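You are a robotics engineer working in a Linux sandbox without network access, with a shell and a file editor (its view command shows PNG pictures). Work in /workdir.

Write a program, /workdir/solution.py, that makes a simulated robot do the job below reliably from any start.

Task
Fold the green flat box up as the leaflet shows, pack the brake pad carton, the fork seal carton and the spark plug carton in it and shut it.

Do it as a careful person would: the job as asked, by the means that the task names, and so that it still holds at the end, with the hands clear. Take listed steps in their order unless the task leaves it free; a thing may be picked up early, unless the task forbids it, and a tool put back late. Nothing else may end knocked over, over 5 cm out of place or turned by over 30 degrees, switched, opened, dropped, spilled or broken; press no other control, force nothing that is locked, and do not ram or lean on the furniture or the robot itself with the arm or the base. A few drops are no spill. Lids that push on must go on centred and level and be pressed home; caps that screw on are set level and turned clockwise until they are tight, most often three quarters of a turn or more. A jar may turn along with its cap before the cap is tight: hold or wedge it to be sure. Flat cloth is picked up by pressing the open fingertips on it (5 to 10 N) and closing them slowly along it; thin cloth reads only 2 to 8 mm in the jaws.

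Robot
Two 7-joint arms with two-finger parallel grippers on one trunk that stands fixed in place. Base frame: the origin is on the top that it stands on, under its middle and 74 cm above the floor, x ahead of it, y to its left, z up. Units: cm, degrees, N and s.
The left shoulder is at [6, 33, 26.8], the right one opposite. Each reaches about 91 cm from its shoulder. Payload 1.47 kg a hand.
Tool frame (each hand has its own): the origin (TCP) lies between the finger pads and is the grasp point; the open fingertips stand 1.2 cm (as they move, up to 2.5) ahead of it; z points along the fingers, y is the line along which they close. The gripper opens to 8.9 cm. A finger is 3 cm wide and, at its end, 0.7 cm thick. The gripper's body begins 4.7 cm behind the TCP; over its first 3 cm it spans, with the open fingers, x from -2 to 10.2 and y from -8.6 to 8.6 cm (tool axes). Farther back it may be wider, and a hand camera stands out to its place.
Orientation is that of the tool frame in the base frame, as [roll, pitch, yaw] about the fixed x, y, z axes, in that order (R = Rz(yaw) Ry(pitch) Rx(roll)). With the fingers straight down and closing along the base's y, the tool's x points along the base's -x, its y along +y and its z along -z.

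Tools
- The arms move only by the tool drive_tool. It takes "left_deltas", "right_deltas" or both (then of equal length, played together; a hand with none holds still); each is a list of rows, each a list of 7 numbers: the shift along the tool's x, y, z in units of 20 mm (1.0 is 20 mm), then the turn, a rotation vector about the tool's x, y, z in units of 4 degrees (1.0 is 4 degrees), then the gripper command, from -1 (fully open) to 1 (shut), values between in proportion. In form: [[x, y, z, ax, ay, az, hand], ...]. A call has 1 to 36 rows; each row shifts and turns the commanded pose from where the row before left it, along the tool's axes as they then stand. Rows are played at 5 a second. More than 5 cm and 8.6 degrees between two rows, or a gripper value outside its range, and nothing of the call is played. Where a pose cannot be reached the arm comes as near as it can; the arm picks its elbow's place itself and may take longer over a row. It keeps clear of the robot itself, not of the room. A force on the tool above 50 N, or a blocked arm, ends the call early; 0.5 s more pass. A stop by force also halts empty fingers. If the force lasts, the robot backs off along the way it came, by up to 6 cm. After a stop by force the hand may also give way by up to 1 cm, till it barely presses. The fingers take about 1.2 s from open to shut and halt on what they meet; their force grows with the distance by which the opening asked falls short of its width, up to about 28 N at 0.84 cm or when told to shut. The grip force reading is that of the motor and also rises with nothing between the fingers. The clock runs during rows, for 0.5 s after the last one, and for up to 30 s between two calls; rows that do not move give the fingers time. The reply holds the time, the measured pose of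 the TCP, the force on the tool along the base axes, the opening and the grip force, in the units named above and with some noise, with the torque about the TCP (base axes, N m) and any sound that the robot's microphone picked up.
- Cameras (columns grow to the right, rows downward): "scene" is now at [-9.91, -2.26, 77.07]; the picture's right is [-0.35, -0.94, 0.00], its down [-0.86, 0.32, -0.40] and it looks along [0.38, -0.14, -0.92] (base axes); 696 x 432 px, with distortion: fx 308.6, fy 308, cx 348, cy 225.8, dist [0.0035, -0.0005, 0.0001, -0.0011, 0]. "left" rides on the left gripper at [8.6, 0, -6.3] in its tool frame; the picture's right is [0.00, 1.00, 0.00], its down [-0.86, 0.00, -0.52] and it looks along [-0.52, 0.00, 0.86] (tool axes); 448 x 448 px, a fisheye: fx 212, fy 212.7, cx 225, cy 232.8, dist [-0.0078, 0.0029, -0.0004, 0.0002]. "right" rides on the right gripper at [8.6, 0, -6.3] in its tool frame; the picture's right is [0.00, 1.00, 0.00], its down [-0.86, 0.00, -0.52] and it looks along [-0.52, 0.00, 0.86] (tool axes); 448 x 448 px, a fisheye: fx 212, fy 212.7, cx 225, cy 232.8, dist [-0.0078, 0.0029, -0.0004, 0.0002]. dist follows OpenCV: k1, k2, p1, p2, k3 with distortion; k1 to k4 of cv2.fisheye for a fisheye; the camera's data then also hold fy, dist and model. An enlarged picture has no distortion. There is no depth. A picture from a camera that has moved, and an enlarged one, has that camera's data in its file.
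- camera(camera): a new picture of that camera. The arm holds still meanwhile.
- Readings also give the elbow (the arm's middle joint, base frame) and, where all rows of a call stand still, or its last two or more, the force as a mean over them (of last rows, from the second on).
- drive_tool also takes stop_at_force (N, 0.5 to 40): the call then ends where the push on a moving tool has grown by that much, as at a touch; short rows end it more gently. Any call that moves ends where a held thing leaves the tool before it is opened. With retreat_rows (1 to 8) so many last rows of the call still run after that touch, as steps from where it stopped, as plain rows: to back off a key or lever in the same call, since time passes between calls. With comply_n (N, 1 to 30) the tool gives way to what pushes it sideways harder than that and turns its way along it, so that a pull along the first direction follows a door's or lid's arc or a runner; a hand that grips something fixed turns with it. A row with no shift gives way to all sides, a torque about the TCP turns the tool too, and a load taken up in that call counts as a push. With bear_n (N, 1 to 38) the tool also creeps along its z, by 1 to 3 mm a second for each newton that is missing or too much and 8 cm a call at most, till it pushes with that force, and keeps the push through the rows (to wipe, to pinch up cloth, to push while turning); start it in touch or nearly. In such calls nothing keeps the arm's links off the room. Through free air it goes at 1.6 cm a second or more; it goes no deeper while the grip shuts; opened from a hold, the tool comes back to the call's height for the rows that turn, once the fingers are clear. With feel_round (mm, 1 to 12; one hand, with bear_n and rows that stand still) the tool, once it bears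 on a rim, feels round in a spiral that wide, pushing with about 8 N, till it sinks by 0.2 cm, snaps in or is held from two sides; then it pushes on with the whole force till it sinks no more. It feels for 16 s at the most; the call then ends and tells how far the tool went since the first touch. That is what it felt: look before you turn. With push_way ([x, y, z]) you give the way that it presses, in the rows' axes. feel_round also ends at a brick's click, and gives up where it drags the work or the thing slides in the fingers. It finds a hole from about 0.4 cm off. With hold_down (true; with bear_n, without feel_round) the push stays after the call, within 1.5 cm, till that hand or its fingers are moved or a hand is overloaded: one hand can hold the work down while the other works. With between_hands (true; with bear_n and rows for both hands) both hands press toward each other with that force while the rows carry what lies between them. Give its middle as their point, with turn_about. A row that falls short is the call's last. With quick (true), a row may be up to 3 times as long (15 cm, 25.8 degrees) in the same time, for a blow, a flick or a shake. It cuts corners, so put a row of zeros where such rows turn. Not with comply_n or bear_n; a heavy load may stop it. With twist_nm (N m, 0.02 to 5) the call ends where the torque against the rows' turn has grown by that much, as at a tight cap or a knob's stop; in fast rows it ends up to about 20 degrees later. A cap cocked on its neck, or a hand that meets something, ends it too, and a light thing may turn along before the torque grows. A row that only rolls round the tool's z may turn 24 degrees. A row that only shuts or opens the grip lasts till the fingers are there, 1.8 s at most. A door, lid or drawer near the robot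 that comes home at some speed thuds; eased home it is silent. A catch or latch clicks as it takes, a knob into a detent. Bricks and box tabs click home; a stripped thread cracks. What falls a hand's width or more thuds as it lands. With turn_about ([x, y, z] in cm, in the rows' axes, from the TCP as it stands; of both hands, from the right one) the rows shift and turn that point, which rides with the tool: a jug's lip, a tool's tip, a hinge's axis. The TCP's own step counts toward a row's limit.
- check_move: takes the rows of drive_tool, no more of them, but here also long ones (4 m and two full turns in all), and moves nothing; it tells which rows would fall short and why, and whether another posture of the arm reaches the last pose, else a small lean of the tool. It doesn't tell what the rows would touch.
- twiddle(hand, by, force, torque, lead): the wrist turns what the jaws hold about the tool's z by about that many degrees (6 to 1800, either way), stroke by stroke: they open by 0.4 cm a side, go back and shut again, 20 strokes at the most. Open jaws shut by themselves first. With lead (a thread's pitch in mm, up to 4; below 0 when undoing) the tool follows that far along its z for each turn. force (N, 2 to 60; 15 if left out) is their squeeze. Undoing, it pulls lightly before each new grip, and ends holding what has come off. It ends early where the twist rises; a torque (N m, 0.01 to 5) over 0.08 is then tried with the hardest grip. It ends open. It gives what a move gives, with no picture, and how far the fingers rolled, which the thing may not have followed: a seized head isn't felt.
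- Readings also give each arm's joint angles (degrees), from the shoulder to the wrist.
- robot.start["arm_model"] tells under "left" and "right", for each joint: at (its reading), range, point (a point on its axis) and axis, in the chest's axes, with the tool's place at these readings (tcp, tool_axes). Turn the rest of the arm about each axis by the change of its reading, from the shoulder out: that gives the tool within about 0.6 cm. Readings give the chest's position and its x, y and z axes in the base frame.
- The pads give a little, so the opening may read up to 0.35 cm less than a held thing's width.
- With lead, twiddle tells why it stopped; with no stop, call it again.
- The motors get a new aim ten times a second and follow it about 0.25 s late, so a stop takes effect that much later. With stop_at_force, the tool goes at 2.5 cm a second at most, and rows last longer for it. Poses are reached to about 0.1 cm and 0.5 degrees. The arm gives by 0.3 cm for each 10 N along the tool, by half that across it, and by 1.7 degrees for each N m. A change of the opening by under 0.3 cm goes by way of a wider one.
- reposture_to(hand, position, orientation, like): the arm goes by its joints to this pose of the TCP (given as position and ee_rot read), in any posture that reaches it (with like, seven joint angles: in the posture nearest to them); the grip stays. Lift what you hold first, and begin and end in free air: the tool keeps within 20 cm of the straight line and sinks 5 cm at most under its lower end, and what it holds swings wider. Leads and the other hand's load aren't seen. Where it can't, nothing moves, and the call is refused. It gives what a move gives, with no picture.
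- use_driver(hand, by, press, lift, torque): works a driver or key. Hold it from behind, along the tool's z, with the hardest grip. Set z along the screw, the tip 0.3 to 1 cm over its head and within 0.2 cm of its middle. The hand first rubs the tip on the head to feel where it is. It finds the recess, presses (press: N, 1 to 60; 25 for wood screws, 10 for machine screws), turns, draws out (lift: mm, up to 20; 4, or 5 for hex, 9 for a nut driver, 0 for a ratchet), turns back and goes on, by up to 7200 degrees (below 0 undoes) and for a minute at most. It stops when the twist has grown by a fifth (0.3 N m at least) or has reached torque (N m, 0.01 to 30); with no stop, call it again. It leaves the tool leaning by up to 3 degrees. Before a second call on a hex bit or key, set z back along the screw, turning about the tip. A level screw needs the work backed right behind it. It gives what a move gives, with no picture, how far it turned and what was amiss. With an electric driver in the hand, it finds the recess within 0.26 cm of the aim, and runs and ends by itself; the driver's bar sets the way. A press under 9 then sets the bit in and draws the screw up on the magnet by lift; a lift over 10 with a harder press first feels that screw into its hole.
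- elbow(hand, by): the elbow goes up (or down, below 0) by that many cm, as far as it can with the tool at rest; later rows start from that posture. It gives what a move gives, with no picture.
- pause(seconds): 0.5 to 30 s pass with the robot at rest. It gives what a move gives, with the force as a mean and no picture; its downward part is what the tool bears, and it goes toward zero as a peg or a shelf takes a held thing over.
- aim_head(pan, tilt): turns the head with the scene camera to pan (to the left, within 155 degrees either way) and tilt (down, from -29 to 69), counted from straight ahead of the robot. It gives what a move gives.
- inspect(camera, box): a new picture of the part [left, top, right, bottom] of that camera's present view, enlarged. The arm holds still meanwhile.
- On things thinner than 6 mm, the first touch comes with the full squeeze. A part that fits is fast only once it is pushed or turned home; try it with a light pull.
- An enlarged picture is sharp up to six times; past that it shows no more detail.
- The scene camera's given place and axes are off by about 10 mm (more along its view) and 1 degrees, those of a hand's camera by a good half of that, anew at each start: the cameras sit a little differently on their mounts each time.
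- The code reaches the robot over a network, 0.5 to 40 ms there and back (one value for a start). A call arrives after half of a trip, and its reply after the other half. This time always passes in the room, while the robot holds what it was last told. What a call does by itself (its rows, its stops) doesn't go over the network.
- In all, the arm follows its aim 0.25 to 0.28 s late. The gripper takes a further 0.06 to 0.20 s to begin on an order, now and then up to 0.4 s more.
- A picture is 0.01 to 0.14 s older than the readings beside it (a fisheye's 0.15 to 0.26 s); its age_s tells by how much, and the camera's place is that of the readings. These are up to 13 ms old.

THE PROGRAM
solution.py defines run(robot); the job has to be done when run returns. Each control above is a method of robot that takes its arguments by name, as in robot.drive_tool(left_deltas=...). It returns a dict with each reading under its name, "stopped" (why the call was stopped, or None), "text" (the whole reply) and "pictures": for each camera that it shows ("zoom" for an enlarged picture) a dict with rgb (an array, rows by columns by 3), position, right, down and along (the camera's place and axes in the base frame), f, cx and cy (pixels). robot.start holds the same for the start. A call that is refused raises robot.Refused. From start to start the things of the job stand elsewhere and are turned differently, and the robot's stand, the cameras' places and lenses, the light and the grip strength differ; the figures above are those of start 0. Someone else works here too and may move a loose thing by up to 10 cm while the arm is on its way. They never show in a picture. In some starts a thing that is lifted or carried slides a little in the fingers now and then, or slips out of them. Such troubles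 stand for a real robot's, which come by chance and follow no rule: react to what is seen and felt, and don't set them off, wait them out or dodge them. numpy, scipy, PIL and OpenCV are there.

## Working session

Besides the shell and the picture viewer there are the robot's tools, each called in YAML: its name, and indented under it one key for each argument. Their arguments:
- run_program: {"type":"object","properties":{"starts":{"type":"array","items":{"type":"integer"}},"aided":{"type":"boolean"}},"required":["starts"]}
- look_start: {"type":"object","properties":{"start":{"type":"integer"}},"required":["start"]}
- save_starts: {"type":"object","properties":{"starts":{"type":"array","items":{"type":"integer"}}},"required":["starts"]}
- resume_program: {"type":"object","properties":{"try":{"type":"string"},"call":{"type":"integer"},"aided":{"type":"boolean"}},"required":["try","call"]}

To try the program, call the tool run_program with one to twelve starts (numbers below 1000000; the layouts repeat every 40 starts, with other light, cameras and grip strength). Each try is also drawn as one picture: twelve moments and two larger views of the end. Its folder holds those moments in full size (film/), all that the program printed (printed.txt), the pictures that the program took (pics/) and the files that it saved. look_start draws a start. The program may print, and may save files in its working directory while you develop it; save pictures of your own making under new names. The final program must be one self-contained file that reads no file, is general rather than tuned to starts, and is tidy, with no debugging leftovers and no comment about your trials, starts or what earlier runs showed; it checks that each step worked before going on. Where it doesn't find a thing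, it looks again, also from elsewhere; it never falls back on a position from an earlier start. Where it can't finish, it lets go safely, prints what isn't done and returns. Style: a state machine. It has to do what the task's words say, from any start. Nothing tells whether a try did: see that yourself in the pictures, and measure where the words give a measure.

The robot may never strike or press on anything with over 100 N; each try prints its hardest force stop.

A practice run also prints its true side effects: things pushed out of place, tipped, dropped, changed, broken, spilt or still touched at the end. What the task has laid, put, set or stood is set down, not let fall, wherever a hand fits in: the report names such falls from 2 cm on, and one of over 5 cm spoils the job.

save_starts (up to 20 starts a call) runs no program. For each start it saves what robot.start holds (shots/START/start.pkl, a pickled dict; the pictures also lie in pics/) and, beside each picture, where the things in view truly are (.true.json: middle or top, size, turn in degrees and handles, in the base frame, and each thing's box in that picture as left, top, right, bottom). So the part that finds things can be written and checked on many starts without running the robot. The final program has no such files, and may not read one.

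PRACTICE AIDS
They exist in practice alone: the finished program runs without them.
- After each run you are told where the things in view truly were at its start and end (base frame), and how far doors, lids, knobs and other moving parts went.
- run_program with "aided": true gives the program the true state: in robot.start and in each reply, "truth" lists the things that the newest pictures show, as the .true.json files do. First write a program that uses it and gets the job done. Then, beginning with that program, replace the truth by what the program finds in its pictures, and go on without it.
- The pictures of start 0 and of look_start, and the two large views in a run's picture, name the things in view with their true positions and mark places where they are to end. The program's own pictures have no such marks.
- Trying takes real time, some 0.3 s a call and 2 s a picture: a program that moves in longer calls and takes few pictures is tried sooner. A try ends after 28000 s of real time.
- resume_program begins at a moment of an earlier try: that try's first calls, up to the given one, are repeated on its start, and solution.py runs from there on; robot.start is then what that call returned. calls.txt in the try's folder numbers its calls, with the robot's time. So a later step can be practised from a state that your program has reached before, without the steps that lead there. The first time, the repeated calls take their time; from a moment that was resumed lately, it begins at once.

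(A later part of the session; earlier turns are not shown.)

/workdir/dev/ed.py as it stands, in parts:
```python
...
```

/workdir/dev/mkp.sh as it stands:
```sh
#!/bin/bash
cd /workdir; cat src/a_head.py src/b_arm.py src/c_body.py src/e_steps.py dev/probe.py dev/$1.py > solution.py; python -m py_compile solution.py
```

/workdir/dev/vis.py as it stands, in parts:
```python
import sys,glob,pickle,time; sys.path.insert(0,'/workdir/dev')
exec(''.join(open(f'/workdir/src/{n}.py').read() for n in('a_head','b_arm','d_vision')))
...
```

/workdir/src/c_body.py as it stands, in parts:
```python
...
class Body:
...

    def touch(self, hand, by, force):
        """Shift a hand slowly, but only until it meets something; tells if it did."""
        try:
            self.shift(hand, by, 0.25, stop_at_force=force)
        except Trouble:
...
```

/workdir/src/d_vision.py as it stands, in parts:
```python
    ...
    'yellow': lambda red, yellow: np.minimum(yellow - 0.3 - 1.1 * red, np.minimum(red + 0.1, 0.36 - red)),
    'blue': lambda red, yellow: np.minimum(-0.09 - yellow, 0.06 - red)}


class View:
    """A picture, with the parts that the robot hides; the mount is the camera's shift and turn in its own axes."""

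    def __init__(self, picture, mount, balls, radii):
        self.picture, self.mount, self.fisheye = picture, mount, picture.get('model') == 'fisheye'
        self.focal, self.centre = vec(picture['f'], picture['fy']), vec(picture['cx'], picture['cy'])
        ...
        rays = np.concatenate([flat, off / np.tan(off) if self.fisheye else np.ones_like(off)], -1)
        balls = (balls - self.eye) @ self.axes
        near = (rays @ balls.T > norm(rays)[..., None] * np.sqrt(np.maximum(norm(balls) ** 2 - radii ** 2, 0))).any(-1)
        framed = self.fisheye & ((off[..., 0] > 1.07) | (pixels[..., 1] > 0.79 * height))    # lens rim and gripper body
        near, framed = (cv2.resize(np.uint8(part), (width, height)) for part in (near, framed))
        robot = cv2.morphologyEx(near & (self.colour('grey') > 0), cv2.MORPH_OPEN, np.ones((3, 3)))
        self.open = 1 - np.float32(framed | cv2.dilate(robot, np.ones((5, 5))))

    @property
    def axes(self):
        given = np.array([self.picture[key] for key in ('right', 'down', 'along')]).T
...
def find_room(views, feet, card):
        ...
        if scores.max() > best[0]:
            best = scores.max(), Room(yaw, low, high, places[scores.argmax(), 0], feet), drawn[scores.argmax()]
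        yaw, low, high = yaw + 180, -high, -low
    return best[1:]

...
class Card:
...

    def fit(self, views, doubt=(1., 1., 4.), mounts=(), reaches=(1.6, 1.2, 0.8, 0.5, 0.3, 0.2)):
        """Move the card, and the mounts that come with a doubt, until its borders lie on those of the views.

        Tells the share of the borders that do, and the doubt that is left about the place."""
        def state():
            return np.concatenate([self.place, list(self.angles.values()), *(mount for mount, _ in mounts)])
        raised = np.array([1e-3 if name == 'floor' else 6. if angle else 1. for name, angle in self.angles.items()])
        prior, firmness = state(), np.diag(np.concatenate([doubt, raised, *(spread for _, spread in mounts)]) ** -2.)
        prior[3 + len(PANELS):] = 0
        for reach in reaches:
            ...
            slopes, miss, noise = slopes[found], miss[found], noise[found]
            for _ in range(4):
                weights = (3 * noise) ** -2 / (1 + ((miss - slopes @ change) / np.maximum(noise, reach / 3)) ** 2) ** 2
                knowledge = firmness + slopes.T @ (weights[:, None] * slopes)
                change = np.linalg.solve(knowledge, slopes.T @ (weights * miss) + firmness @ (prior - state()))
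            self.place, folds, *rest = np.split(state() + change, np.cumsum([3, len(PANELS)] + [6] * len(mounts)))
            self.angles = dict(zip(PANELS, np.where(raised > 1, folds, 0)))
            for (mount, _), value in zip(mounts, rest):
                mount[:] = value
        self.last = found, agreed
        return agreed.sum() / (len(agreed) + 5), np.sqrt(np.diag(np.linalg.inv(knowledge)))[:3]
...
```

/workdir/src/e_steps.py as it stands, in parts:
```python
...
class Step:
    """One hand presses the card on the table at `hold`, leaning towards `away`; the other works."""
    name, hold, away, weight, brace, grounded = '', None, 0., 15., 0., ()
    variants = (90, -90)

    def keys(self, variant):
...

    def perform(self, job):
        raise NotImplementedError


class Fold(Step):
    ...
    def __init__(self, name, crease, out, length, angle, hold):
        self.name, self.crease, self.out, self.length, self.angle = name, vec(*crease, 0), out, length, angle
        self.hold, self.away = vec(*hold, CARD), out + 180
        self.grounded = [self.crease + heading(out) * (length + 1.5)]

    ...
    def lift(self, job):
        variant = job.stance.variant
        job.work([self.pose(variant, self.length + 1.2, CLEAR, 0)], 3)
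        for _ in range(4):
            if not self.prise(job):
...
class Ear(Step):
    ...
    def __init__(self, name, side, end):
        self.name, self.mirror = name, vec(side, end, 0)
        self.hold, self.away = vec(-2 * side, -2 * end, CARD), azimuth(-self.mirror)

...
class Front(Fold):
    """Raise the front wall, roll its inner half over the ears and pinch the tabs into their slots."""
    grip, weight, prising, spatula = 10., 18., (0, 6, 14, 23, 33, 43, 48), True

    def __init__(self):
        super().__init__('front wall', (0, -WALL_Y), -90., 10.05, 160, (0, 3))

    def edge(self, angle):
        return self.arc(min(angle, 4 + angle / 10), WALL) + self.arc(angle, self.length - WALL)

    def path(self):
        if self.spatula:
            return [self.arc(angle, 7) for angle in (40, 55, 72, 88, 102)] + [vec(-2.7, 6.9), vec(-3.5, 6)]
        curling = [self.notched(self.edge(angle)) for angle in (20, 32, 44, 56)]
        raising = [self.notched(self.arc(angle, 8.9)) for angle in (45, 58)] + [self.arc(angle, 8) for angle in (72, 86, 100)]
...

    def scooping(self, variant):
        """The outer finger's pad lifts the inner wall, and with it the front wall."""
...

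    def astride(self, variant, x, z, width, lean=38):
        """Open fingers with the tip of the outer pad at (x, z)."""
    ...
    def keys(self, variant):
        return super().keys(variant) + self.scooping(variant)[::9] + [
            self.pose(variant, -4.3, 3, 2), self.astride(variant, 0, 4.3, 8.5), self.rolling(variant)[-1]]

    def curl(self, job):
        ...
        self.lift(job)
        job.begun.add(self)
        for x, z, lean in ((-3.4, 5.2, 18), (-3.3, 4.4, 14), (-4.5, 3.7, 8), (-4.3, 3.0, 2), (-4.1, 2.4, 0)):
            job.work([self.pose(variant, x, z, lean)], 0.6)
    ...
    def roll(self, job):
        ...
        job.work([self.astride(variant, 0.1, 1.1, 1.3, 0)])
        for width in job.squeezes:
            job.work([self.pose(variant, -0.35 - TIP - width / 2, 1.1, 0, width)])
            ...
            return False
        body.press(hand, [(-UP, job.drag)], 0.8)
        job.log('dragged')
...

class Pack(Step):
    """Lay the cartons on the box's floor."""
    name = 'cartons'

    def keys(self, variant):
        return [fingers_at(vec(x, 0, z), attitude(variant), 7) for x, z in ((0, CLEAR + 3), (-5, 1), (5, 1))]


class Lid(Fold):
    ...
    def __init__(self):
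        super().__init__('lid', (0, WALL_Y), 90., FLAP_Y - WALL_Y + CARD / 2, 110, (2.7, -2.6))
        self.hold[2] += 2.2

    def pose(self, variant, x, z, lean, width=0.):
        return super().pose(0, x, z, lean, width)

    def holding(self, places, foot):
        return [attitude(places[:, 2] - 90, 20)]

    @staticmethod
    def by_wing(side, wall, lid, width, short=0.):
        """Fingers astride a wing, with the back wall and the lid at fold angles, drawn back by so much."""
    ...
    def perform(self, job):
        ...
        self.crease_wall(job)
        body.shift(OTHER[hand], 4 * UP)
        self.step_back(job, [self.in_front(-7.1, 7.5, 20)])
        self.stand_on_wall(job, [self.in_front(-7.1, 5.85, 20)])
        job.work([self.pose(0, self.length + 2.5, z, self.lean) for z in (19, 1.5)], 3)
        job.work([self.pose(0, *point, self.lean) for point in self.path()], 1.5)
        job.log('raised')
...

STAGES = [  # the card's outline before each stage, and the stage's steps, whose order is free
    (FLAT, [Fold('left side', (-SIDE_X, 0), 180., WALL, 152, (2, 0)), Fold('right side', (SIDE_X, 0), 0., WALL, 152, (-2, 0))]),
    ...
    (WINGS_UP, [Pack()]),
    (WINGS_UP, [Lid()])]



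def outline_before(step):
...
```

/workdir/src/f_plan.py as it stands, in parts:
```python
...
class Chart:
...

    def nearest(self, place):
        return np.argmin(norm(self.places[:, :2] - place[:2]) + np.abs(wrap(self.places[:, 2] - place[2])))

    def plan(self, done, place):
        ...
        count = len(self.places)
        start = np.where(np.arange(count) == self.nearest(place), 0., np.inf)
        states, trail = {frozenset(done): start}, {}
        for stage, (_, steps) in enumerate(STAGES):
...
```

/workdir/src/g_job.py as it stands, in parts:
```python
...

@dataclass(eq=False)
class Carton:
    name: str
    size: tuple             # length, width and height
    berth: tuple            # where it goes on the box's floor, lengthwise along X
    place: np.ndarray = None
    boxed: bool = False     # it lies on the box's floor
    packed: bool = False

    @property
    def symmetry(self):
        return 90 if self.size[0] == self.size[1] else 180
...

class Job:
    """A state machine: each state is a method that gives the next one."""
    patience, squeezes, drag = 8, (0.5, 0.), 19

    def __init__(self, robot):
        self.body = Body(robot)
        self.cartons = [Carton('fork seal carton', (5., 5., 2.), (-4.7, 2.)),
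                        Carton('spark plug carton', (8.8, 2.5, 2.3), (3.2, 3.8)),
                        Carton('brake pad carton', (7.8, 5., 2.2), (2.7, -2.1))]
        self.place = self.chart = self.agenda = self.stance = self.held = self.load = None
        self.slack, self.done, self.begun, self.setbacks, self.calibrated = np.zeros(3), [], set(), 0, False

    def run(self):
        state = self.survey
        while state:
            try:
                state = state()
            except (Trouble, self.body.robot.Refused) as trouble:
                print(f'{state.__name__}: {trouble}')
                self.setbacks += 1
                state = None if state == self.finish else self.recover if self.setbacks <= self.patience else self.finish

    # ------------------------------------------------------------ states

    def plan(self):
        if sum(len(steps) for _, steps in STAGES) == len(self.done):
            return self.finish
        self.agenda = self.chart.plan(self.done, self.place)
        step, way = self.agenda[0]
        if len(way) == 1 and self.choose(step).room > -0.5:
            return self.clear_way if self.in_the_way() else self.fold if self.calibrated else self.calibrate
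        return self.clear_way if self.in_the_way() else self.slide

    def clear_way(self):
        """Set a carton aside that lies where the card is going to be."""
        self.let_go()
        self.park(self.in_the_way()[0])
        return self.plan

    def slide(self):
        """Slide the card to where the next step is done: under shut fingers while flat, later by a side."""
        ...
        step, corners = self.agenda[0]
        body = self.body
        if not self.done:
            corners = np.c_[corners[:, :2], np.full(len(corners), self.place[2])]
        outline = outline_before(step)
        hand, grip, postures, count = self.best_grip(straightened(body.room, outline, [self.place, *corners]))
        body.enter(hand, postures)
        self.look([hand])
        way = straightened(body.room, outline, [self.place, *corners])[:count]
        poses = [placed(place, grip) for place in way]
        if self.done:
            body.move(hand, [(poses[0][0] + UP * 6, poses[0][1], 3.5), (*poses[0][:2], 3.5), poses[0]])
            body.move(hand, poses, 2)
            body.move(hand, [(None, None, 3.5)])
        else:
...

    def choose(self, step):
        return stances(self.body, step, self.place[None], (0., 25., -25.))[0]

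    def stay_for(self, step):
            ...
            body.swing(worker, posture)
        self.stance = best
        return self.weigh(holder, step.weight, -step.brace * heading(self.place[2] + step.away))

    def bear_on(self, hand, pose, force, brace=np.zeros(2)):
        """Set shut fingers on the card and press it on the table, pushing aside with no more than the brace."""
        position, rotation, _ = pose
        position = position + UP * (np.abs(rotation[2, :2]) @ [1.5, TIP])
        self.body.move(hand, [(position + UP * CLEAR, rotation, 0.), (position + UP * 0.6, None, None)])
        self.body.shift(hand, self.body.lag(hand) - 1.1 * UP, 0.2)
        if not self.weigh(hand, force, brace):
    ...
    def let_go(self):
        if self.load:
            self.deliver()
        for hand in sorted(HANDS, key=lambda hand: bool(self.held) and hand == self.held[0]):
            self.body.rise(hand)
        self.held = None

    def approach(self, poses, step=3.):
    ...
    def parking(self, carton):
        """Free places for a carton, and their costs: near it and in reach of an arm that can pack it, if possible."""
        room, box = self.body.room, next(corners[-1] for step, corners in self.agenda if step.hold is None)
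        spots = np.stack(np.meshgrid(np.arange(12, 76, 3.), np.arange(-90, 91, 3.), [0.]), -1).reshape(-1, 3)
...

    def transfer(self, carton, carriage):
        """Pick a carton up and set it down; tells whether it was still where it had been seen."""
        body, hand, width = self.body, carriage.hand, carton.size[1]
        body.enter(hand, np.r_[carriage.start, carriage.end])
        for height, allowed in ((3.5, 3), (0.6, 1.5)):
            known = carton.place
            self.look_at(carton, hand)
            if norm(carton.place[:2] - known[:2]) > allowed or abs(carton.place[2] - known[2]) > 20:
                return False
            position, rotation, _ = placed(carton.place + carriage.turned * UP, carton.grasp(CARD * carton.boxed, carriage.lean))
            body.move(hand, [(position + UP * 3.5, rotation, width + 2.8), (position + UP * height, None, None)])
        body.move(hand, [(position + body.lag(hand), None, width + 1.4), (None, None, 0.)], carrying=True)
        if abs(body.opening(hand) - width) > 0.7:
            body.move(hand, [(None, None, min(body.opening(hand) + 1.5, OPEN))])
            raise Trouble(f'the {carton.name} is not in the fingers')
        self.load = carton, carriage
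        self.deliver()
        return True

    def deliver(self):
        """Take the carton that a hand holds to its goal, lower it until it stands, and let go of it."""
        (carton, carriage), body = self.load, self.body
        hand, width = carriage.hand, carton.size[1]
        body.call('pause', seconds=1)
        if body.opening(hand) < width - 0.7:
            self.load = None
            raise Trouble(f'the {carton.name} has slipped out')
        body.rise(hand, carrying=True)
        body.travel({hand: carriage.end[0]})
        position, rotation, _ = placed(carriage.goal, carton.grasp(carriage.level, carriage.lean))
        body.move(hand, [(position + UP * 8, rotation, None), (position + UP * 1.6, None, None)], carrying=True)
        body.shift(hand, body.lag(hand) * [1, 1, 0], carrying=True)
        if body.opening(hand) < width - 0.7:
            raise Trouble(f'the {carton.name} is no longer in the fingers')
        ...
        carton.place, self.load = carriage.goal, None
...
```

```bash
cd /workdir; cp -r src old/src_0340; cat > /tmp/ed1.py <<'E'
import sys; sys.path.insert(0,'/workdir/dev')
from ed import *
# ---- vision
sub('src/d_vision.py',[
("""    'blue': lambda red, yellow: np.minimum(-0.09 - yellow, 0.06 - red)}
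""","""    'blue': lambda red, yellow: np.minimum(-0.09 - yellow, 0.06 - red)}
MAST_BALLS = np.array([(x, 0, 9.5, 4.3) for x in np.arange(-10, 6, 2.5)] + [(0, 0, 2, 5.3), (0, 0, 6, 5.3)]
                      + [(-0.26 * (z - 8), 0, z, 3.3) for z in range(12, 45, 3)])
"""),
("""    def __init__(self, picture, mount, balls, radii):
        self.picture""","""    def __init__(self, picture, mount, arm_balls):
        def covered(balls, margin):
            middles = (balls[:, :3] - self.eye) @ self.axes
            tangents = np.sqrt(np.maximum(norm(middles) ** 2 - (margin * balls[:, 3]) ** 2, 0))
            return (rays @ middles.T > norm(rays)[..., None] * tangents).any(-1)
        self.picture"""),
("""        balls = (balls - self.eye) @ self.axes
        near = (rays @ balls.T > norm(rays)[..., None] * np.sqrt(np.maximum(norm(balls) ** 2 - radii ** 2, 0))).any(-1)
        framed""","""        framed"""),
("""        near, framed = (cv2.resize(np.uint8(part), (width, height)) for part in (near, framed))
""","""        near, hidden = (cv2.resize(np.uint8(part), (width, height))
                        for part in (covered(np.r_[arm_balls, MAST_BALLS], 1.5), framed | covered(MAST_BALLS, 1)))
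"""),
("np.float32(framed | cv2.dilate","np.float32(hidden | cv2.dilate"),
("""        raised = np.array([1e-3 if name == 'floor' else 6. if angle else 1. for name, angle in self.angles.items()])
        prior, firmness = state(), np.diag(np.concatenate([doubt, raised, *(spread for _, spread in mounts)]) ** -2.)
""","""        raised = self.moves @ (np.array(list(self.angles.values())) != 0)
        doubts = [doubt, [1e-3], np.where(raised, 6., 1.)[1:], *(np.full(6, spread) for _, spread in mounts)]
        prior, firmness = state(), np.diag(np.concatenate(doubts) ** -2.)
"""),
("np.where(raised > 1, folds, 0)","folds * raised"),
("""    def fit(self, views, doubt=(1., 1., 4.), mounts=(), reaches=(1.6, 1.2, 0.8, 0.5, 0.3, 0.2)):""",
 """    def fit(self, views, doubt, mounts, reaches):"""),
("""
        Tells the share of the borders that do, and the doubt that is left about the place.""","""
        Tells the share of the borders that do, or nothing if they leave the place in doubt."""),
])
between('src/d_vision.py',"        self.last = found, agreed",None,'''        return agreed.sum() / (len(agreed) + 5) * (np.diag(np.linalg.inv(knowledge))[:3] < [0.25, 0.25, 4]).all()

    def gauge(self, views, shapes):
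        """Take on the fold angles that best explain the views; tells by how many marks they beat unlike ones."""
        chosen, scores = np.isin(self.owners, [list(PANELS).index(name) for name in shapes[0]]), []
        for shape in shapes:
            self.angles.update(shape)
            miss = np.concatenate([self.borders(view, 0.2, chosen)[4] for view in views])
            scores.append(np.maximum(1 - (miss / 0.4) ** 2, -0.6).sum())
        best, angles = np.argmax(scores), np.array([list(shape.values()) for shape in shapes])
        self.angles.update(shapes[best])
        return scores[best] - np.max(np.array(scores)[np.abs(angles - angles[best]).max(1) > 25], initial=0)


class Eyes:
    """The cameras, with what is known of how they sit on their mounts, and the card as they last saw it."""

    def __init__(self, body):
        self.body, self.card = body, Card()
        self.mounts = {camera: np.zeros(6) for camera in ('scene', *HANDS)}
        self.doubts = {'scene': 1., 'left': 0.5, 'right': 0.5}      # about the mounts, in cm and degrees

    def view(self, camera):
        body, balls = self.body, []
        picture = body.call('camera', camera=camera)['pictures'][camera]
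        for hand, arm in body.arms.items():
            own = np.c_[arm.balls(body.joints(hand), body.opening(hand)), ARM_RADII]
            balls += [np.delete(own, slice(8, len(HAND_BALLS) + 2), 0) if hand == camera else own]
            balls += [[(*arm.foot[:2], z, 6) for z in (0, 12)]]
        return View(picture, self.mounts[camera], np.concatenate(balls))

    def views(self, cameras):
        self.body.call('pause', seconds=0.5)
        return [self.view(camera) for camera in cameras]

    def panorama(self):
        views = self.views(self.mounts)
        for pan in (-90, 0, 90):
            self.body.call('aim_head', pan=pan, tilt=60)
            views += self.views(['scene'])
        return views

    def overview(self):
        """The card from the head and from both hands."""
        self.body.call('aim_head', pan=float(azimuth(self.card.place)), tilt=60)
        return self.views(self.mounts)

    def fit_card(self, views, place, angles, rough):
        self.card.place, self.card.angles = place, dict(angles)
        reaches = (2.5, 2., 1.6, 1.2, 0.8, 0.5, 0.3, 0.2)[2 * (not rough):]
        mounts = [(self.mounts[camera], doubt) for camera, doubt in self.doubts.items()]
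        return self.card.fit(views, (2., 2., 5.) if rough else (1., 1., 4.), mounts, reaches)

    def find_card(self, views, anywhere=False):
        """Fit the card where it was, else round about or anywhere; tells if that worked."""
        card, trials = self.card, []
        known, angles, solids = card.place, card.angles, card.solids()
        for centre, reach, swing in [(known, 0, 0), (known, 14, 40), (vec(25, 0, 0), 90, 180)][:2 + anywhere]:
            place = centre
            if reach:
                place = search(views, 'green', solids, centre, reach, centre[2] + np.arange(-swing, swing + 1, 5.), 1.)[0]
                place = search(views, 'green', solids, place, 4, place[2] + np.arange(-8, 9, 2.), 0.5)[0]
            trials.append((self.fit_card(views, place, angles, reach > 0), card.place))
            if trials[-1][0] > 0.8:
                return True
            for camera in self.doubts:
                self.mounts[camera][:] = 0
        agreement, place = max(trials, key=lambda trial: trial[0])
        if agreement > 0.55:
            return self.fit_card(views, place, angles, False) > 0
        card.place, card.angles = known, angles
        return False
''')
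# ---- steps
sub('src/e_steps.py',[
("""    name, hold, away, weight, brace, grounded = '', None, 0., 15., 0., ()
    variants = (90, -90)
""","""    name, hold, away, weight, brace, grounded = '', None, 0., 18., 0., ()
    variants = (90, -90)
    result = {}     # the fold angles that the step should leave

    def shapes(self):
        \"\"\"Fold angles that the step may leave, done or not.\"\"\"
        return [{self.name: angle} for angle in np.arange(-35., 125, 6)]

    def needs_hold(self, angles):
        return True
"""),
("""        self.hold, self.away = vec(*hold, CARD), out + 180
""","""        self.hold, self.away, self.result = vec(*hold, CARD), out + 180, {name: 0.6 * (angle - 10)}
"""),
("""        for _ in range(4):
            if not self.prise(job):
                continue
""","""        for again in range(4):
            if again:
                job.steady(self)
            if not self.prise(job):
                continue
"""),
("""        self.name, self.mirror = name, vec(side, end, 0)
""","""        self.name, self.mirror, self.result = name, vec(side, end, 0), {name: 85.}
"""),
("""        variant = job.stance.variant
        job.approach(self.keys(variant)[:2])
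""","""        variant, start = job.stance.variant, min(-52, job.card.angles[self.name] - 32)
        job.approach([self.pose(variant, start, z) for z in (CLEAR, 1.5)])
"""),
("""    grip, weight, prising, spatula = 10., 18., (0, 6, 14, 23, 33, 43, 48), True
""","""    grip, prising = 10., (0, 6, 14, 23, 33, 43, 48)
"""),
("""-90., 10.05, 160, (0, 3))
""","""-90., 10.05, 160, (0, 3))
        self.result = dict.fromkeys(('front wall', 'wall top', 'inner wall'), 90.)

    def shapes(self):
        halves = (1, 1), (25, 1), (55, 15), (55, 45), (90, 90)
        return [dict(zip(self.result, (wall, *half))) for wall in np.arange(1., 100, 8) for half in halves]
"""),
("""        if self.spatula:
            return [self.arc(angle, 7) for angle in (40, 55, 72, 88, 102)] + [vec(-2.7, 6.9), vec(-3.5, 6)]
""",""),
("""        return super().keys(variant) + self.scooping(variant)[::9] + [
            self.pose(variant, -4.3, 3, 2), self.astride(variant, 0, 4.3, 8.5), self.rolling(variant)[-1]]
""","""        return super().keys(variant) + [self.pose(variant, -4.3, 3, 2), self.astride(variant, 3.8, 2.2, 8.5),
                                        self.astride(variant, 0, 4.3, 8.5), self.rolling(variant)[-1]]
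"""),
("""        job.begun.add(self)
""",""),
("job.squeezes","(0.5, 0.)"),("job.drag","19"),
("""    name = 'cartons'
""","""    name = 'cartons'

    def shapes(self):
        return []
"""),
("""        self.hold[2] += 2.2
""","""        self.hold[2] += 2.2
        self.result = {'back wall': 90., 'lid': 88., 'lid flap': 80.}

    def shapes(self):
        return [dict(zip(self.result, (wall, lid, 80 if lid > 70 else 62)))
                for wall in np.arange(1., 100, 8) for lid in np.arange(1., 100, 8) if lid < wall + 30]

    def needs_hold(self, angles):
        return angles['back wall'] < 10
"""),
("""    (WINGS_UP, [Lid()])]


""","""    (WINGS_UP, [Lid()])]
STEPS = [step for _, steps in STAGES for step in steps]
"""),
])
between('src/e_steps.py',"    def scooping(self","    def astride(self","")
between('src/e_steps.py',"""    def perform(self, job):
        body, hand, variant = job.body, job.stance.worker, job.stance.variant
        if self not in job.begun""","class Pack",'''    def press_top(self, job, x):
        """Press on the top of the wall, so far from its middle; tells if it was firm."""
        body, hand = job.body, job.stance.worker
        above = [self.pose(job.stance.variant, -0.55 - TIP, z, 0) for z in (CLEAR + 1, 5.8, 5.1)]
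        above = [(position + [x, 0, 0], *rest) for position, *rest in above]
        job.approach(above[:2])
        job.work(above[2:], 0.2)
        firm = body.press(hand, [(-UP, 10)], 0.8) and body.press(hand, [(-UP, 30)])
        job.log(f'top {firm} {body.clicks}')
        body.rise(hand, 2)
        return firm

    def perform(self, job):
        body, hand = job.body, job.stance.worker
        if job.card.angles[self.name] < 75:
            body.clicks = 0
        if job.card.angles[self.name] < 42:
            self.curl(job)
        for _ in range(6):
            rolled = body.clicks >= 2 or self.roll(job)
            body.move(hand, [(None, None, min(OPEN, max(3., body.opening(hand) + 1.5)))])
            body.rise(hand, 2)
            job.log(f'left {rolled} {body.clicks}')
            if rolled or body.clicks:
                job.steady(self, look=False)
                for x in (0, 4, -4):
                    if not self.press_top(job, x) or body.clicks != 1:
                        break
            if body.clicks >= 2:
                return
        raise Trouble('the tabs of the front wall did not click')


''')
between('src/e_steps.py',"""    def perform(self, job):
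        body, hand = job.body, job.stance.worker
        self.crease_wall(job)""","STAGES = [",'''    def bring_over(self, job):
        """Push the lid up from behind and down until its flap is within the front wall."""
        body, hand = job.body, job.stance.worker
        body.shift(OTHER[hand], 4 * UP * bool(job.held))
        self.step_back(job, [self.in_front(-7.1, 7.5, 20)])
        self.stand_on_wall(job, [self.in_front(-7.1, 5.85, 20)])
        job.work([self.pose(0, self.length + 2.5, 19, self.lean)], 3)
        job.approach([self.pose(0, self.length + 2.5, 1.5, self.lean)])
        job.work([self.pose(0, *point, self.lean) for point in self.path()], 1.5)
        job.log('raised')
        job.work([self.over(angle, radius) for angle, radius in ((96, 12.8), (110, 12), (122, 9.5), (135, 7))], 1.2)
        job.log('135')
        self.step_back(job, [self.in_front(-10.4, 6.6, 20), self.in_front(-10.4, 6.4)])
        job.work([self.over(angle, radius) for angle, radius in ((147, 5.2), (157, 4.2))], 0.6)
        job.watch('157')
        self.stand_on_wall(job, [self.in_front(-9, 6.3), self.in_front(-6.85, 5.65, 8)])
        job.watch('tucked')
        for angle, radius in ((159, 6), (162, 7), (165, 7.5), (168, 8), (171, 8), (173, 8)):
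            job.work([self.over(angle, radius)], 0.5)
            job.log(f'{angle}')
            if body.force(hand)[2] > 16:
                break
        job.watch('entered')
        self.step_back(job, [self.in_front(-11, 6.4, 8)])
        job.log('alone')

    def perform(self, job):
        body, hand, angles = job.body, job.stance.worker, job.card.angles
        if job.held:
            self.crease_wall(job)
        if min(angles['back wall'], angles['lid']) < 70:
            self.bring_over(job)
        else:
            self.step_back(job, [self.in_front(-11, 13, 8)])
            job.approach([self.over(140, 11), self.over(160, 10)])
        for radius in (9.5, 11):
            job.work([self.over(177, radius)], 0.5)
        body.press(hand, [(-UP, 12)], 1.2)
        body.call('pause', seconds=3)
        job.log('pressed')
        pressed = job.tip()[2]
        body.shift(hand, UP, 0.3)
        body.shift(hand, 3 * UP, 0.6)
        job.let_go()
        body.call('pause', seconds=3)
        job.watch('left')
        if pressed > WALL + 0.9:
            raise Trouble('the lid did not go down')


''')
E
python /tmp/ed1.py; grep -n "slack" src/*.py | head -20
```

```text
src/b_arm.py:68:        """Postures along a run of poses (first axis), and the least slack that they leave."""
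src/b_arm.py:71:        postures, slack = [], np.inf
src/b_arm.py:78:            slack = np.minimum(slack, np.where(miss < 0.3, np.minimum(limits, stretched) / 3, -10 - miss))
src/b_arm.py:80:        return np.array(postures), slack
src/f_plan.py:15:    postures, slack = body.arms[hand].follow(poses, swivel)
src/f_plan.py:18:    return np.minimum(slack, body.room.clearance(balls).min(0)), postures, balls
src/g_job.py:50:        self.slack, self.done, self.begun, self.setbacks, self.calibrated = np.zeros(3), [], set(), 0, False
src/g_job.py:123:        self.slack = np.zeros(3)
src/g_job.py:162:        (postures,), slack = arm.follow([(spots, attitude(azimuth(spots - arm.foot)))])
src/g_job.py:164:        fit = np.minimum(slack, self.body.room.clearance(self.body.balls(hand, postures), self.body.level)) > 2
src/g_job.py:226:        self.slack = self.body.lag(self.stance.worker)
src/g_job.py:231:        self.body.move(self.stance.worker, [(position + self.slack, *rest) for position, *rest in poses], step)
src/g_job.py:255:                    (start,), slack = arm.follow([pose], q=start)
src/g_job.py:257:                    rooms.append(min(slack, self.body.room.clearance(arm.balls(start))))
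```

```bash
cd /workdir; cat > /tmp/ed2.py <<'E'
import sys; sys.path.insert(0,'/workdir/dev')
from ed import *
sub('src/e_steps.py',[
("        body.shift(OTHER[hand], 4 * UP * bool(job.held))\n","        body.shift(OTHER[hand], 4 * UP)\n"),
("""        job.work([self.pose(0, self.length + 2.5, 19, self.lean)], 3)
        job.approach([self.pose(0, self.length + 2.5, 1.5, self.lean)])
""","""        job.work([self.pose(0, self.length + 2.5, z, self.lean) for z in (19, 1.5)], 3)
"""),
("""            if rolled or body.clicks:
                job.steady(self, look=False)
                for x in (0, 4, -4):
                    if not self.press_top(job, x) or body.clicks != 1:
                        break
""","""            job.card.angles.update(zip(self.result, (90, 80, 100) if rolled else (52, 56, 45)))
            job.steady(self)
            if rolled or job.card.angles[self.name] > 80:
                for x in (0, 4, -4):
                    if not self.press_top(job, x) or body.clicks != 1:
                        break
"""),
("""    def shapes(self):
        return []

""",""),
("""        return [{self.name: angle} for angle in np.arange(-35., 125, 6)]
""","""        return [{name: angle} for name in self.result for angle in np.arange(-35., 125, 6)]
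"""),
])
between('src/d_vision.py',"    def gauge(self","class Eyes",'''    def gauge(self, views, shapes):
        """Take on those fold angles that explain the views clearly better than unlike ones; tells if some do."""
        known, scores = self.angles, []
        for shape in shapes:
            self.angles = known | shape
            chosen = np.isin(self.owners, [list(PANELS).index(name) for name in shape])
            miss = np.concatenate([self.borders(view, 0.2, chosen)[4] for view in views])
            scores.append(np.maximum(1 - (miss / 0.4) ** 2, -0.6).sum())
        best, angles = np.argmax(scores), np.array([list(shape.values()) for shape in shapes])
        clear = scores[best] > np.max(np.array(scores)[np.abs(angles - angles[best])[:, :2].sum(1) > 25], initial=0) + 6
        self.angles = known | shapes[best] if clear else known
        return clear


''')
sub('src/f_plan.py',[
("""    def nearest(self, place):
        return np.argmin(norm(self.places[:, :2] - place[:2]) + np.abs(wrap(self.places[:, 2] - place[2])))
""","""    def near(self, place, distance, angle):
        return (norm(self.places[:, :2] - place[:2]) < distance) & (np.abs(wrap(self.places[:, 2] - place[2])) < angle)

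    def shun(self, step, place):
        \"\"\"Make a place, where a step has given trouble, less inviting for it.\"\"\"
        self.costs[step] = self.costs[step] + 25 * self.near(place, 7, 25)
"""),
("""        start = np.where(np.arange(count) == self.nearest(place), 0., np.inf)
""","""        off = norm(self.places[:, :2] - place[:2]) + np.abs(wrap(self.places[:, 2] - place[2])) / 3
        start = np.where(self.near(place, 2.8, 6) | (off == off.min()), off, np.inf)
"""),
])
between('src/g_job.py',"@dataclass(eq=False)","    @property\n    def symmetry",'''@dataclass(eq=False)
class Carton:
    name: str
    colour: str
    size: tuple             # length, width and height
    berth: tuple            # where it goes on the box's floor, lengthwise along X
    place: np.ndarray = None
    boxed: bool = False     # it lies on the box's floor
    packed: bool = False

''')
between('src/g_job.py',"class Job:","    def choose(self",'''class Job:
    """A state machine: each state is a method that gives the next one."""
    patience = 14   # so many things may go wrong

    def __init__(self, robot):
        self.body = Body(robot)
        self.eyes = Eyes(self.body)
        self.card = self.eyes.card
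        self.cartons = [Carton('fork seal carton', 'blue', (5., 5., 2.), (-4.7, 2.)),
                        Carton('spark plug carton', 'yellow', (8.8, 2.5, 2.3), (3.2, 3.8)),
                        Carton('brake pad carton', 'red', (7.8, 5., 2.2), (2.7, -2.1))]
        self.chart = self.agenda = self.stance = self.held = self.load = None
        self.slack, self.done, self.failed, self.rounds = np.zeros(3), [], [], 0

    @property
    def place(self):
        return self.card.place

    @property
    def step(self):
        return self.agenda[0][0] if self.agenda else None

    def run(self):
        state = self.survey
        while state:
            try:
                state = state()
            except (Trouble, self.body.robot.Refused) as trouble:
                print(f'{state.__name__}: {trouble}')
                self.failed.append(self.step)
                if state == self.finish:
                    return
                state = self.recover if self.chart and len(self.failed) <= self.patience else self.finish

    # ------------------------------------------------------------ states

    def survey(self):
        """Find the card, the table and the cartons, and chart where the steps can be done."""
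        body, found = self.body, False
        for views in self.lookouts():
            found = self.eyes.find_card(views, anywhere=True) or found
            body.room = body.room or find_room(views, [arm.foot for arm in body.arms.values()], self.card)
            if found and all([carton.place is not None or self.find(carton, views) for carton in self.cartons]):
                self.chart = Chart(body, self.place[2])
                return self.plan
        raise Trouble('the box and the three cartons are not all to be seen')

    def plan(self):
        self.rounds += 1
        if len(self.done) == len(STEPS) or self.rounds > 100:
            return self.finish
        self.agenda = self.chart.plan(self.done, self.place)
        step, way = self.agenda[0]
        if self.in_the_way():
            return self.clear_way
        if len(way) == 1 and self.choose(step).room > -0.5:
            return self.calibrate if 'left' in self.eyes.doubts else self.fold if step.result else self.pack
        if len(way) == 1 and norm(way[0, :2] - self.place[:2]) < 1 and abs(wrap(way[0, 2] - self.place[2])) < 3:
            self.chart.shun(step, way[0])
            return self.plan
        return self.slide

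    def clear_way(self):
        """Set a carton aside that lies where the card is going to be."""
        self.let_go()
        self.park(self.in_the_way()[0])
        return self.plan

    def slide(self):
        """Slide the card to where the next step is done: under shut fingers while flat, later by a side."""
        self.let_go()
        step, corners = self.agenda[0]
        body = self.body
        if not self.done:
            corners = np.c_[corners[:, :2], np.full(len(corners), self.place[2])]
        outline = outline_before(step)
        hand, grip, postures, count = self.best_grip(straightened(body.room, outline, [self.place, *corners]))
        body.enter(hand, postures)
        if self.moved([hand]):
            return self.plan
        way = straightened(body.room, outline, [self.place, *corners])[:count]
        poses = [placed(place, grip) for place in way]
        if self.done:
            body.move(hand, [(poses[0][0] + UP * 4, poses[0][1], 3.5)])
            body.move(hand, [(*poses[0][:2], 3.5)], 0.5, stop_at_force=8)
            body.move(hand, [poses[0]])
            body.move(hand, poses, 2)
        else:
            self.bear_on(hand, poses[0], 11)
            for leg in np.array_split(np.diff(way, axis=0), len(way) // 8 + 1):
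                body.shift(hand, leg.sum(0) * [1, 1, 0], 1.2)
                body.press(hand, [(-UP, 11)])
        self.card.place = way[-1]
        self.let_go()
        self.moved([hand])
        return self.plan

    def calibrate(self):
        """Look at the card from all round, to learn how the cameras sit on the hands."""
        views = []
        for hand in HANDS:
            spins = sorted((-110, 0, 110), reverse=self.body.joints(hand)[6] > 0)
            for spin, spot in zip(spins, ((-7, 0, 0), (0, 17, 0), (7, 0, 0))):
                if self.hover(hand, to_base(self.place, vec(*spot)), spin):
                    views += self.eyes.views([hand])
        if len(views) < 2 or self.eyes.fit_card(views, self.place, self.card.angles, rough=True) < 0.7:
            raise Trouble('the pictures of the card do not agree')
        for hand in HANDS:
            del self.eyes.doubts[hand]
        return self.plan

    def fold(self):
        """Do the next step of the leaflet."""
        step = self.step
        if not self.stay_for(step):
            self.let_go()
            self.stance = stance = self.choose(step)
            holder = OTHER[stance.worker]
            self.body.travel({holder: stance.hold_posture, stance.worker: stance.posture})
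            if self.moved(HANDS):
                return self.plan
            if step.needs_hold(self.card.angles):
                self.bear_on(holder, fingers_at(to_base(self.place, step.hold), stance.hold), step.weight,
                             -step.brace * heading(self.place[2] + step.away))
                self.held = holder, step.hold
        if self.moved(HANDS):
            self.let_go()
            return self.plan
        self.slack = np.zeros(3)
        step.perform(self)
        return self.check

    def check(self):
        """Measure the folds that the step has left, from elsewhere if they are hard to see."""
        step, angles = self.step, self.card.angles
        angles.update(step.result)
        if not (self.measure(self.eyes.views(HANDS)) or self.measure(self.eyes.overview())):
            self.let_go()
            any(self.measure(views) for views in self.lookouts())
        for name, angle in step.result.items():
            if self.card.angles[name] < angle - 16 - 4 * self.failed.count(step):
                raise Trouble(f'the {name} stands at only {self.card.angles[name]:.0f} degrees')
        self.done.append(step)
        return self.plan

    def pack(self):
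        self.let_go()
        for carton in self.cartons:
            if not carton.packed:
                carriage = self.carriage(carton, self.berths(carton, self.place), 0, CARD)
                if carriage:
                    self.transfer(carton, carriage)
                else:
                    self.park(carton)
                return self.plan
        self.done.append(self.step)
        return self.plan

    def recover(self):
        """Let go, and find out how things stand."""
        self.let_go()
        if self.step and self.top() < 12:
            self.chart.shun(self.step, self.agenda[0][1][-1])
        found, missing = False, [carton for carton in self.cartons if not carton.packed]
        for views in self.lookouts():
            found = self.measure(views, anywhere=True) or found
            missing = [carton for carton in missing if not self.find(carton, views)]
            if found and not missing:
                break
        return self.plan

    def finish(self):
        for step in STEPS:
            if step not in self.done:
                print('not done:', step.name)
        self.let_go()
        if self.body.room:
            self.body.travel({hand: self.body.aside(hand, self.body.joints(OTHER[hand])[None])[0] for hand in HANDS})
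        return None

    # ------------------------------------------------------------ looking

    def top(self):
        return np.concatenate(self.card.solids())[:, 2].max()

    def lookouts(self):
        """Views of the whole table: with the arms where they are, and then drawn back to different sides."""
        body = self.body
        yield self.eyes.panorama()
        for share in (0.8, 0.15, 0.5):
            try:
                body.travel({hand: body.refuges(hand)[int(share * len(body.refuges(hand)))] for hand in HANDS})
            except Trouble:
                continue
            yield self.eyes.panorama()

    def moved(self, hands):
        """Look at the card; tells if it is not where it was thought to be."""
        known = self.place
        if not (self.eyes.find_card(self.eyes.views(hands)) or self.eyes.find_card(self.eyes.overview())):
            raise Trouble('the box is not where it was')
        return norm(self.place[:2] - known[:2]) > 2 or abs(wrap(self.place[2] - known[2])) > 5

    def measure(self, views, anywhere=False):
        """Find the card and the folds that the step in hand changes; tells if the views show both."""
        shapes = self.step.shapes() if self.step else []
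        if shapes:
            self.card.gauge(views, shapes)
        clear = self.eyes.find_card(views, anywhere) and (not shapes or self.card.gauge(views, shapes))
        self.body.level = max(5.5, self.top() + 0.3)
        return clear

    def find(self, carton, views):
        """Search for a carton where it was, round the box, and anywhere; tells if it was found."""
        areas = [(carton.place, 14, 0.5), (self.place, 55, 0.55), (vec(25, 0), 90, 0.8)]
        return any(self.spot(carton, views, *area) for area in areas if area[0] is not None)

    def spot(self, carton, views, centre, reach, needed):
        place, sureness = find_carton(views, carton, centre, reach, CARD * carton.boxed)
        if sureness > needed:
            if carton.place is not None:
                place[2] = carton.place[2] + wrap((place[2] - carton.place[2]) * 360 / carton.symmetry) * carton.symmetry / 360
            carton.place = place
            carton.boxed = (np.abs(from_base(self.place, place * [1, 1, 0])[:2]) < [SIDE_X, WALL_Y]).all()
        return sureness > needed

    def hover(self, hand, target, spin):
        """Bring a hand's camera over a point, with the last joint at an angle; tells if there was a way."""
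        body, arm = self.body, self.body.arms[hand]
        shares, swings = (part.ravel() for part in np.meshgrid((0, 0.1, 0.2, 0.3, 0.4, -0.2), (0, 12, -12, 25, -25)))
        spots = arm.foot + spun((target - arm.foot) * (1 - shares[:, None]), swings) + 21 * UP
        (postures,), slack = arm.follow([(spots, attitude(azimuth(spots - arm.foot)))])
        postures[:, 6] = spin
        fit = np.minimum(slack, body.room.clearance(body.balls(hand, postures), body.level)) > 2
        for posture in postures[fit][norm(spots[fit] - target).argsort()][:9:4]:
            try:
                body.enter(hand, posture[None])
                return True
            except Trouble:
                continue
        return False

    # ------------------------------------------------------------ hands on the card

''')
sub('src/g_job.py',[
("""        return stances(self.body, step, self.place[None], (0., 25., -25.))[0]
""","""        return stances(self.body, step, self.place[None], (0., 25., -25.))[0]
"""),
("""        self.stance = best
        return self.weigh(holder, step.weight, -step.brace * heading(self.place[2] + step.away))
""","""        self.stance = best
        return self.weigh(holder, step.weight, -step.brace * heading(self.place[2] + step.away))

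    def steady(self, step):
        \"\"\"Within a step: renew the hold, and see where the card has got to.\"\"\"
        if not self.weigh(self.held[0], step.weight, -step.brace * heading(self.place[2] + step.away)):
            raise Trouble('the hold on the card is lost')
        self.measure(self.eyes.views(HANDS))
"""),
("""        self.body.move(hand, [(position + UP * CLEAR, rotation, 0.), (position + UP * 0.6, None, None)])
""","""        self.body.move(hand, [(position + UP * CLEAR, rotation, 0.), (position + UP * 6, None, None)])
        self.body.move(hand, [(position + UP * 0.6, None, None)], 0.5, stop_at_force=8)
"""),
("""        if self.load:
            self.deliver()
        for hand in sorted(HANDS, key=lambda hand: bool(self.held) and hand == self.held[0]):
            self.body.rise(hand)
        self.held = None
""","""        body = self.body
        if self.load:
            try:
                self.deliver()
            except Trouble:
                if self.load:
                    self.set_down()
        for hand in sorted(HANDS, key=lambda hand: bool(self.held) and hand == self.held[0]):
            if body.opening(hand) > body.width[hand] + 0.15:
                body.move(hand, [(None, None, min(OPEN, body.opening(hand) + 3))])
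            body.rise(hand)
        self.held = None
"""),
("if step.hold is None)","if not step.result)"),
])
between('src/g_job.py',"    def transfer(self",None,'''    def transfer(self, carton, carriage):
        """Pick a carton up and set it down, unless it has been moved since it was seen."""
        body, hand, width = self.body, carriage.hand, carton.size[1]
        body.enter(hand, np.r_[carriage.start, carriage.end])
        gap = 1.4 if carton.boxed else 2.8
        for height, allowed in ((3.5, 3), (0.6, 1.5)):
            known = carton.place
            if not self.spot(carton, self.eyes.views([hand]), known, 13, 0.2):
                raise Trouble(f'the {carton.name} is not where it was')
            if norm(carton.place[:2] - known[:2]) > allowed or abs(carton.place[2] - known[2]) > 20:
                return
            position, rotation, _ = placed(carton.place + carriage.turned * UP, carton.grasp(CARD * carton.boxed, carriage.lean))
            body.move(hand, [(position + UP * 6, rotation, width + gap)] * (height > 3))
            body.move(hand, [(position + UP * height, rotation, None)], 0.5, stop_at_force=8)
        body.move(hand, [(position + body.lag(hand), None, width + 1.4), (None, None, 0.)], carrying=True)
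        if abs(body.opening(hand) - width) > 0.7:
            raise Trouble(f'the {carton.name} is not in the fingers')
        self.load = carton, carriage
        self.deliver()

    def still_holding(self):
        carton, carriage = self.load
        self.body.call('pause', seconds=1)
        if self.body.opening(carriage.hand) < carton.size[1] - 0.7:
            self.load = None
            carton.place = np.r_[self.body.pose(carriage.hand)[0][:2], carton.place[2]]
            raise Trouble(f'the {carton.name} has slipped out')

    def deliver(self):
        """Take the carton that a hand holds to its goal, and see that it gets there."""
        (carton, carriage), body = self.load, self.body
        hand, goal, grasp = carriage.hand, carriage.goal, carton.grasp(carriage.level, carriage.lean)
        self.still_holding()
        body.rise(hand, carrying=True)
        body.travel({hand: carriage.end[0]})
        self.still_holding()
        if carriage.level:
            self.moved([hand])
            goal = min(self.berths(carton, self.place), key=lambda berth: abs(wrap(berth[2] - goal[2])))
        position, rotation, _ = placed(goal, grasp)
        body.move(hand, [(position + UP * 7, rotation, None)], carrying=True)
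        seen, sureness = find_carton(self.eyes.views([hand]), carton, goal, 3, carriage.level + 7)
        slid = (sureness > 0.2) * heading(goal[2]) * (heading(goal[2])[:2] @ (seen - goal)[:2])
        body.move(hand, [(position - slid + body.lag(hand) + UP * 5, None, None)], carrying=True)
        self.set_down()
        carton.place, carton.boxed = goal, bool(carriage.level)
        if not self.spot(carton, self.eyes.views([hand]), goal, 6, 0.2) or norm((carton.place - goal) * [1, 1, 0.07]) > 1.8:
            raise Trouble(f'the {carton.name} does not lie where it was set down')
        carton.packed = bool(carriage.level)

    def set_down(self):
        """Lower the carton that a hand holds until it stands, and let go of it."""
        (carton, carriage), body = self.load, self.body
        hand = carriage.hand
        lowest = carton.grasp(carriage.level, carriage.lean)[0][2] - 0.3
        body.touch(hand, min(lowest + 1.8 - body.pose(hand)[0][2], 0) * UP, 4, 0.5) or body.touch(hand, -1.8 * UP, 4)
        body.move(hand, [(None, None, carton.size[1] + 0.8), (None, None, None)])
        self.load = None
        body.rise(hand)


def run(robot):
    Job(robot).run()
''')
sub('src/c_body.py',[("""    def touch(self, hand, by, force):""","""    def touch(self, hand, by, force, step=0.25):"""),
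("self.shift(hand, by, 0.25, stop_at_force=force)","self.shift(hand, by, step, stop_at_force=force)")])
sub('src/d_vision.py',[("""; also tells how much of its drawings was seen.\"\"\"""",""".\"\"\""""),
("""places[scores.argmax(), 0], feet), drawn[scores.argmax()]
        yaw, low, high = yaw + 180, -high, -low
    return best[1:]""","""places[scores.argmax(), 0], feet)
        yaw, low, high = yaw + 180, -high, -low
    return best[1]""")])
E
python /tmp/ed2.py; cat > dev/mk.sh <<'E'
#!/bin/bash
# mk.sh NAME: development build; mk.sh final: the file alone, without the logging lines
cd /workdir; S="src/a_head.py src/b_arm.py src/c_body.py src/d_vision.py src/e_steps.py src/f_plan.py src/g_job.py"
if [ "$1" = final ]; then
  python - $S <<'P'
import sys,re
t='\n\n\n'.join(open(f).read().strip() for f in sys.argv[1:])+'\n'
open('solution.py','w').write(re.sub(r'(?m)^ *(job|self)\.(log|watch)\(.*\n','',t))
P
else cat $S dev/devjob.py dev/$1.py > solution.py; fi
python -m py_compile solution.py
E
python - <<'E'
import sys; sys.path.insert(0,'/workdir/dev')
import truth
for i in range(40):
    T=truth.things(i); b=T['green flat box']; l=T.get('box leaflet')
    print(i,b['centre'][:2],b['yaw'],l and (l['centre'][:2],l['yaw']),[n for n in T if not n.startswith('green') and 'carton' not in n and 'leaf' not in n],[n[0] for n in T if 'carton' in n])
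E
python -V
```

```text
0 [25.7, -28.0] -58.0 ([56.0, 2.9], -45.0) [] ['b', 'f', 's']
1 [52.5, -57.3] -24.0 ([79.1, -23.4], -45.0) [] ['b', 'f', 's']
2 [36.9, -56.5] -44.0 None [] ['b', 'f', 's']
3 [52.4, -65.6] -40.0 None [] ['b', 'f', 's']
4 [49.4, -62.2] -25.0 None [] ['b', 'f', 's']
5 [45.9, -55.3] -52.0 ([67.5, -11.3], -45.0) [] ['b', 'f', 's']
6 [44.0, -57.6] -75.0 None [] ['b', 'f', 's']
7 [29.7, 40.5] 124.0 None [] ['b', 'f', 's']
8 [45.3, -57.2] -42.0 ([75.3, -17.6], -45.0) [] ['b', 'f', 's']
9 [25.5, 42.3] 58.0 None [] ['b', 'f', 's']
10 [50.4, -55.3] -46.0 ([77.2, -18.3], -45.0) [] ['b', 'f', 's']
11 [32.0, -32.4] -69.0 ([56.0, 2.9], -45.0) [] ['b', 'f', 's']
12 [64.2, 49.3] 6.0 ([33.1, 76.9], 46.0) [] ['b', 'f', 's']
13 [41.8, -56.7] -38.0 None [] ['b', 'f', 's']
14 [43.2, -56.9] -66.0 ([67.7, -12.9], -39.0) [] ['b', 'f', 's']
15 [31.9, 23.1] 68.0 None [] ['b', 'f', 's']
16 [31.8, 18.5] 62.0 None [] ['b', 'f', 's']
17 [42.4, -57.0] -21.0 None [] ['b', 'f', 's']
18 [50.4, -62.7] -22.0 None [] ['b', 'f', 's']
19 [27.8, 25.1] 102.0 None [] ['b', 'f', 's']
20 [49.0, -57.3] -18.0 None [] ['b', 'f', 's']
21 [51.4, -63.1] -53.0 None [] ['b', 'f', 's']
22 [47.9, -52.3] -83.0 None [] ['b', 'f', 's']
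23 [29.4, -33.4] -34.0 ([55.4, 0.6], -41.0) [] ['b', 'f', 's']
24 [23.8, 20.1] 87.0 None [] ['b', 'f', 's']
25 [29.5, -30.9] -70.0 ([55.1, 2.7], -45.0) [] ['b', 'f', 's']
26 [52.4, -60.1] -60.0 ([78.5, -20.7], -44.0) [] ['b', 'f', 's']
27 [23.7, 24.1] 66.0 None [] ['b', 'f', 's']
28 [40.9, -57.1] -51.0 None [] ['b', 'f', 's']
29 [50.4, -57.2] -50.0 None [] ['b', 'f', 's']
30 [44.6, -52.4] -60.0 None [] ['b', 'f', 's']
31 [30.4, 18.9] 92.0 None [] ['b', 'f', 's']
32 [47.4, -57.6] -47.0 ([76.6, -19.8], -45.0) [] ['b', 'f', 's']
33 [48.3, -64.9] -75.0 None [] ['b', 'f', 's']
34 [49.9, -58.8] -51.0 None [] ['b', 'f', 's']
35 [51.4, -56.4] -53.0 None [] ['b', 'f', 's']
36 [31.5, 25.6] 71.0 None [] ['b', 'f', 's']
37 [52.3, -63.8] -35.0 None [] ['b', 'f', 's']
38 [39.3, -53.9] -52.0 None [] ['b', 'f', 's']
39 [46.7, -55.5] -20.0 None [] ['b', 'f', 's']
Python 3.13.15
```

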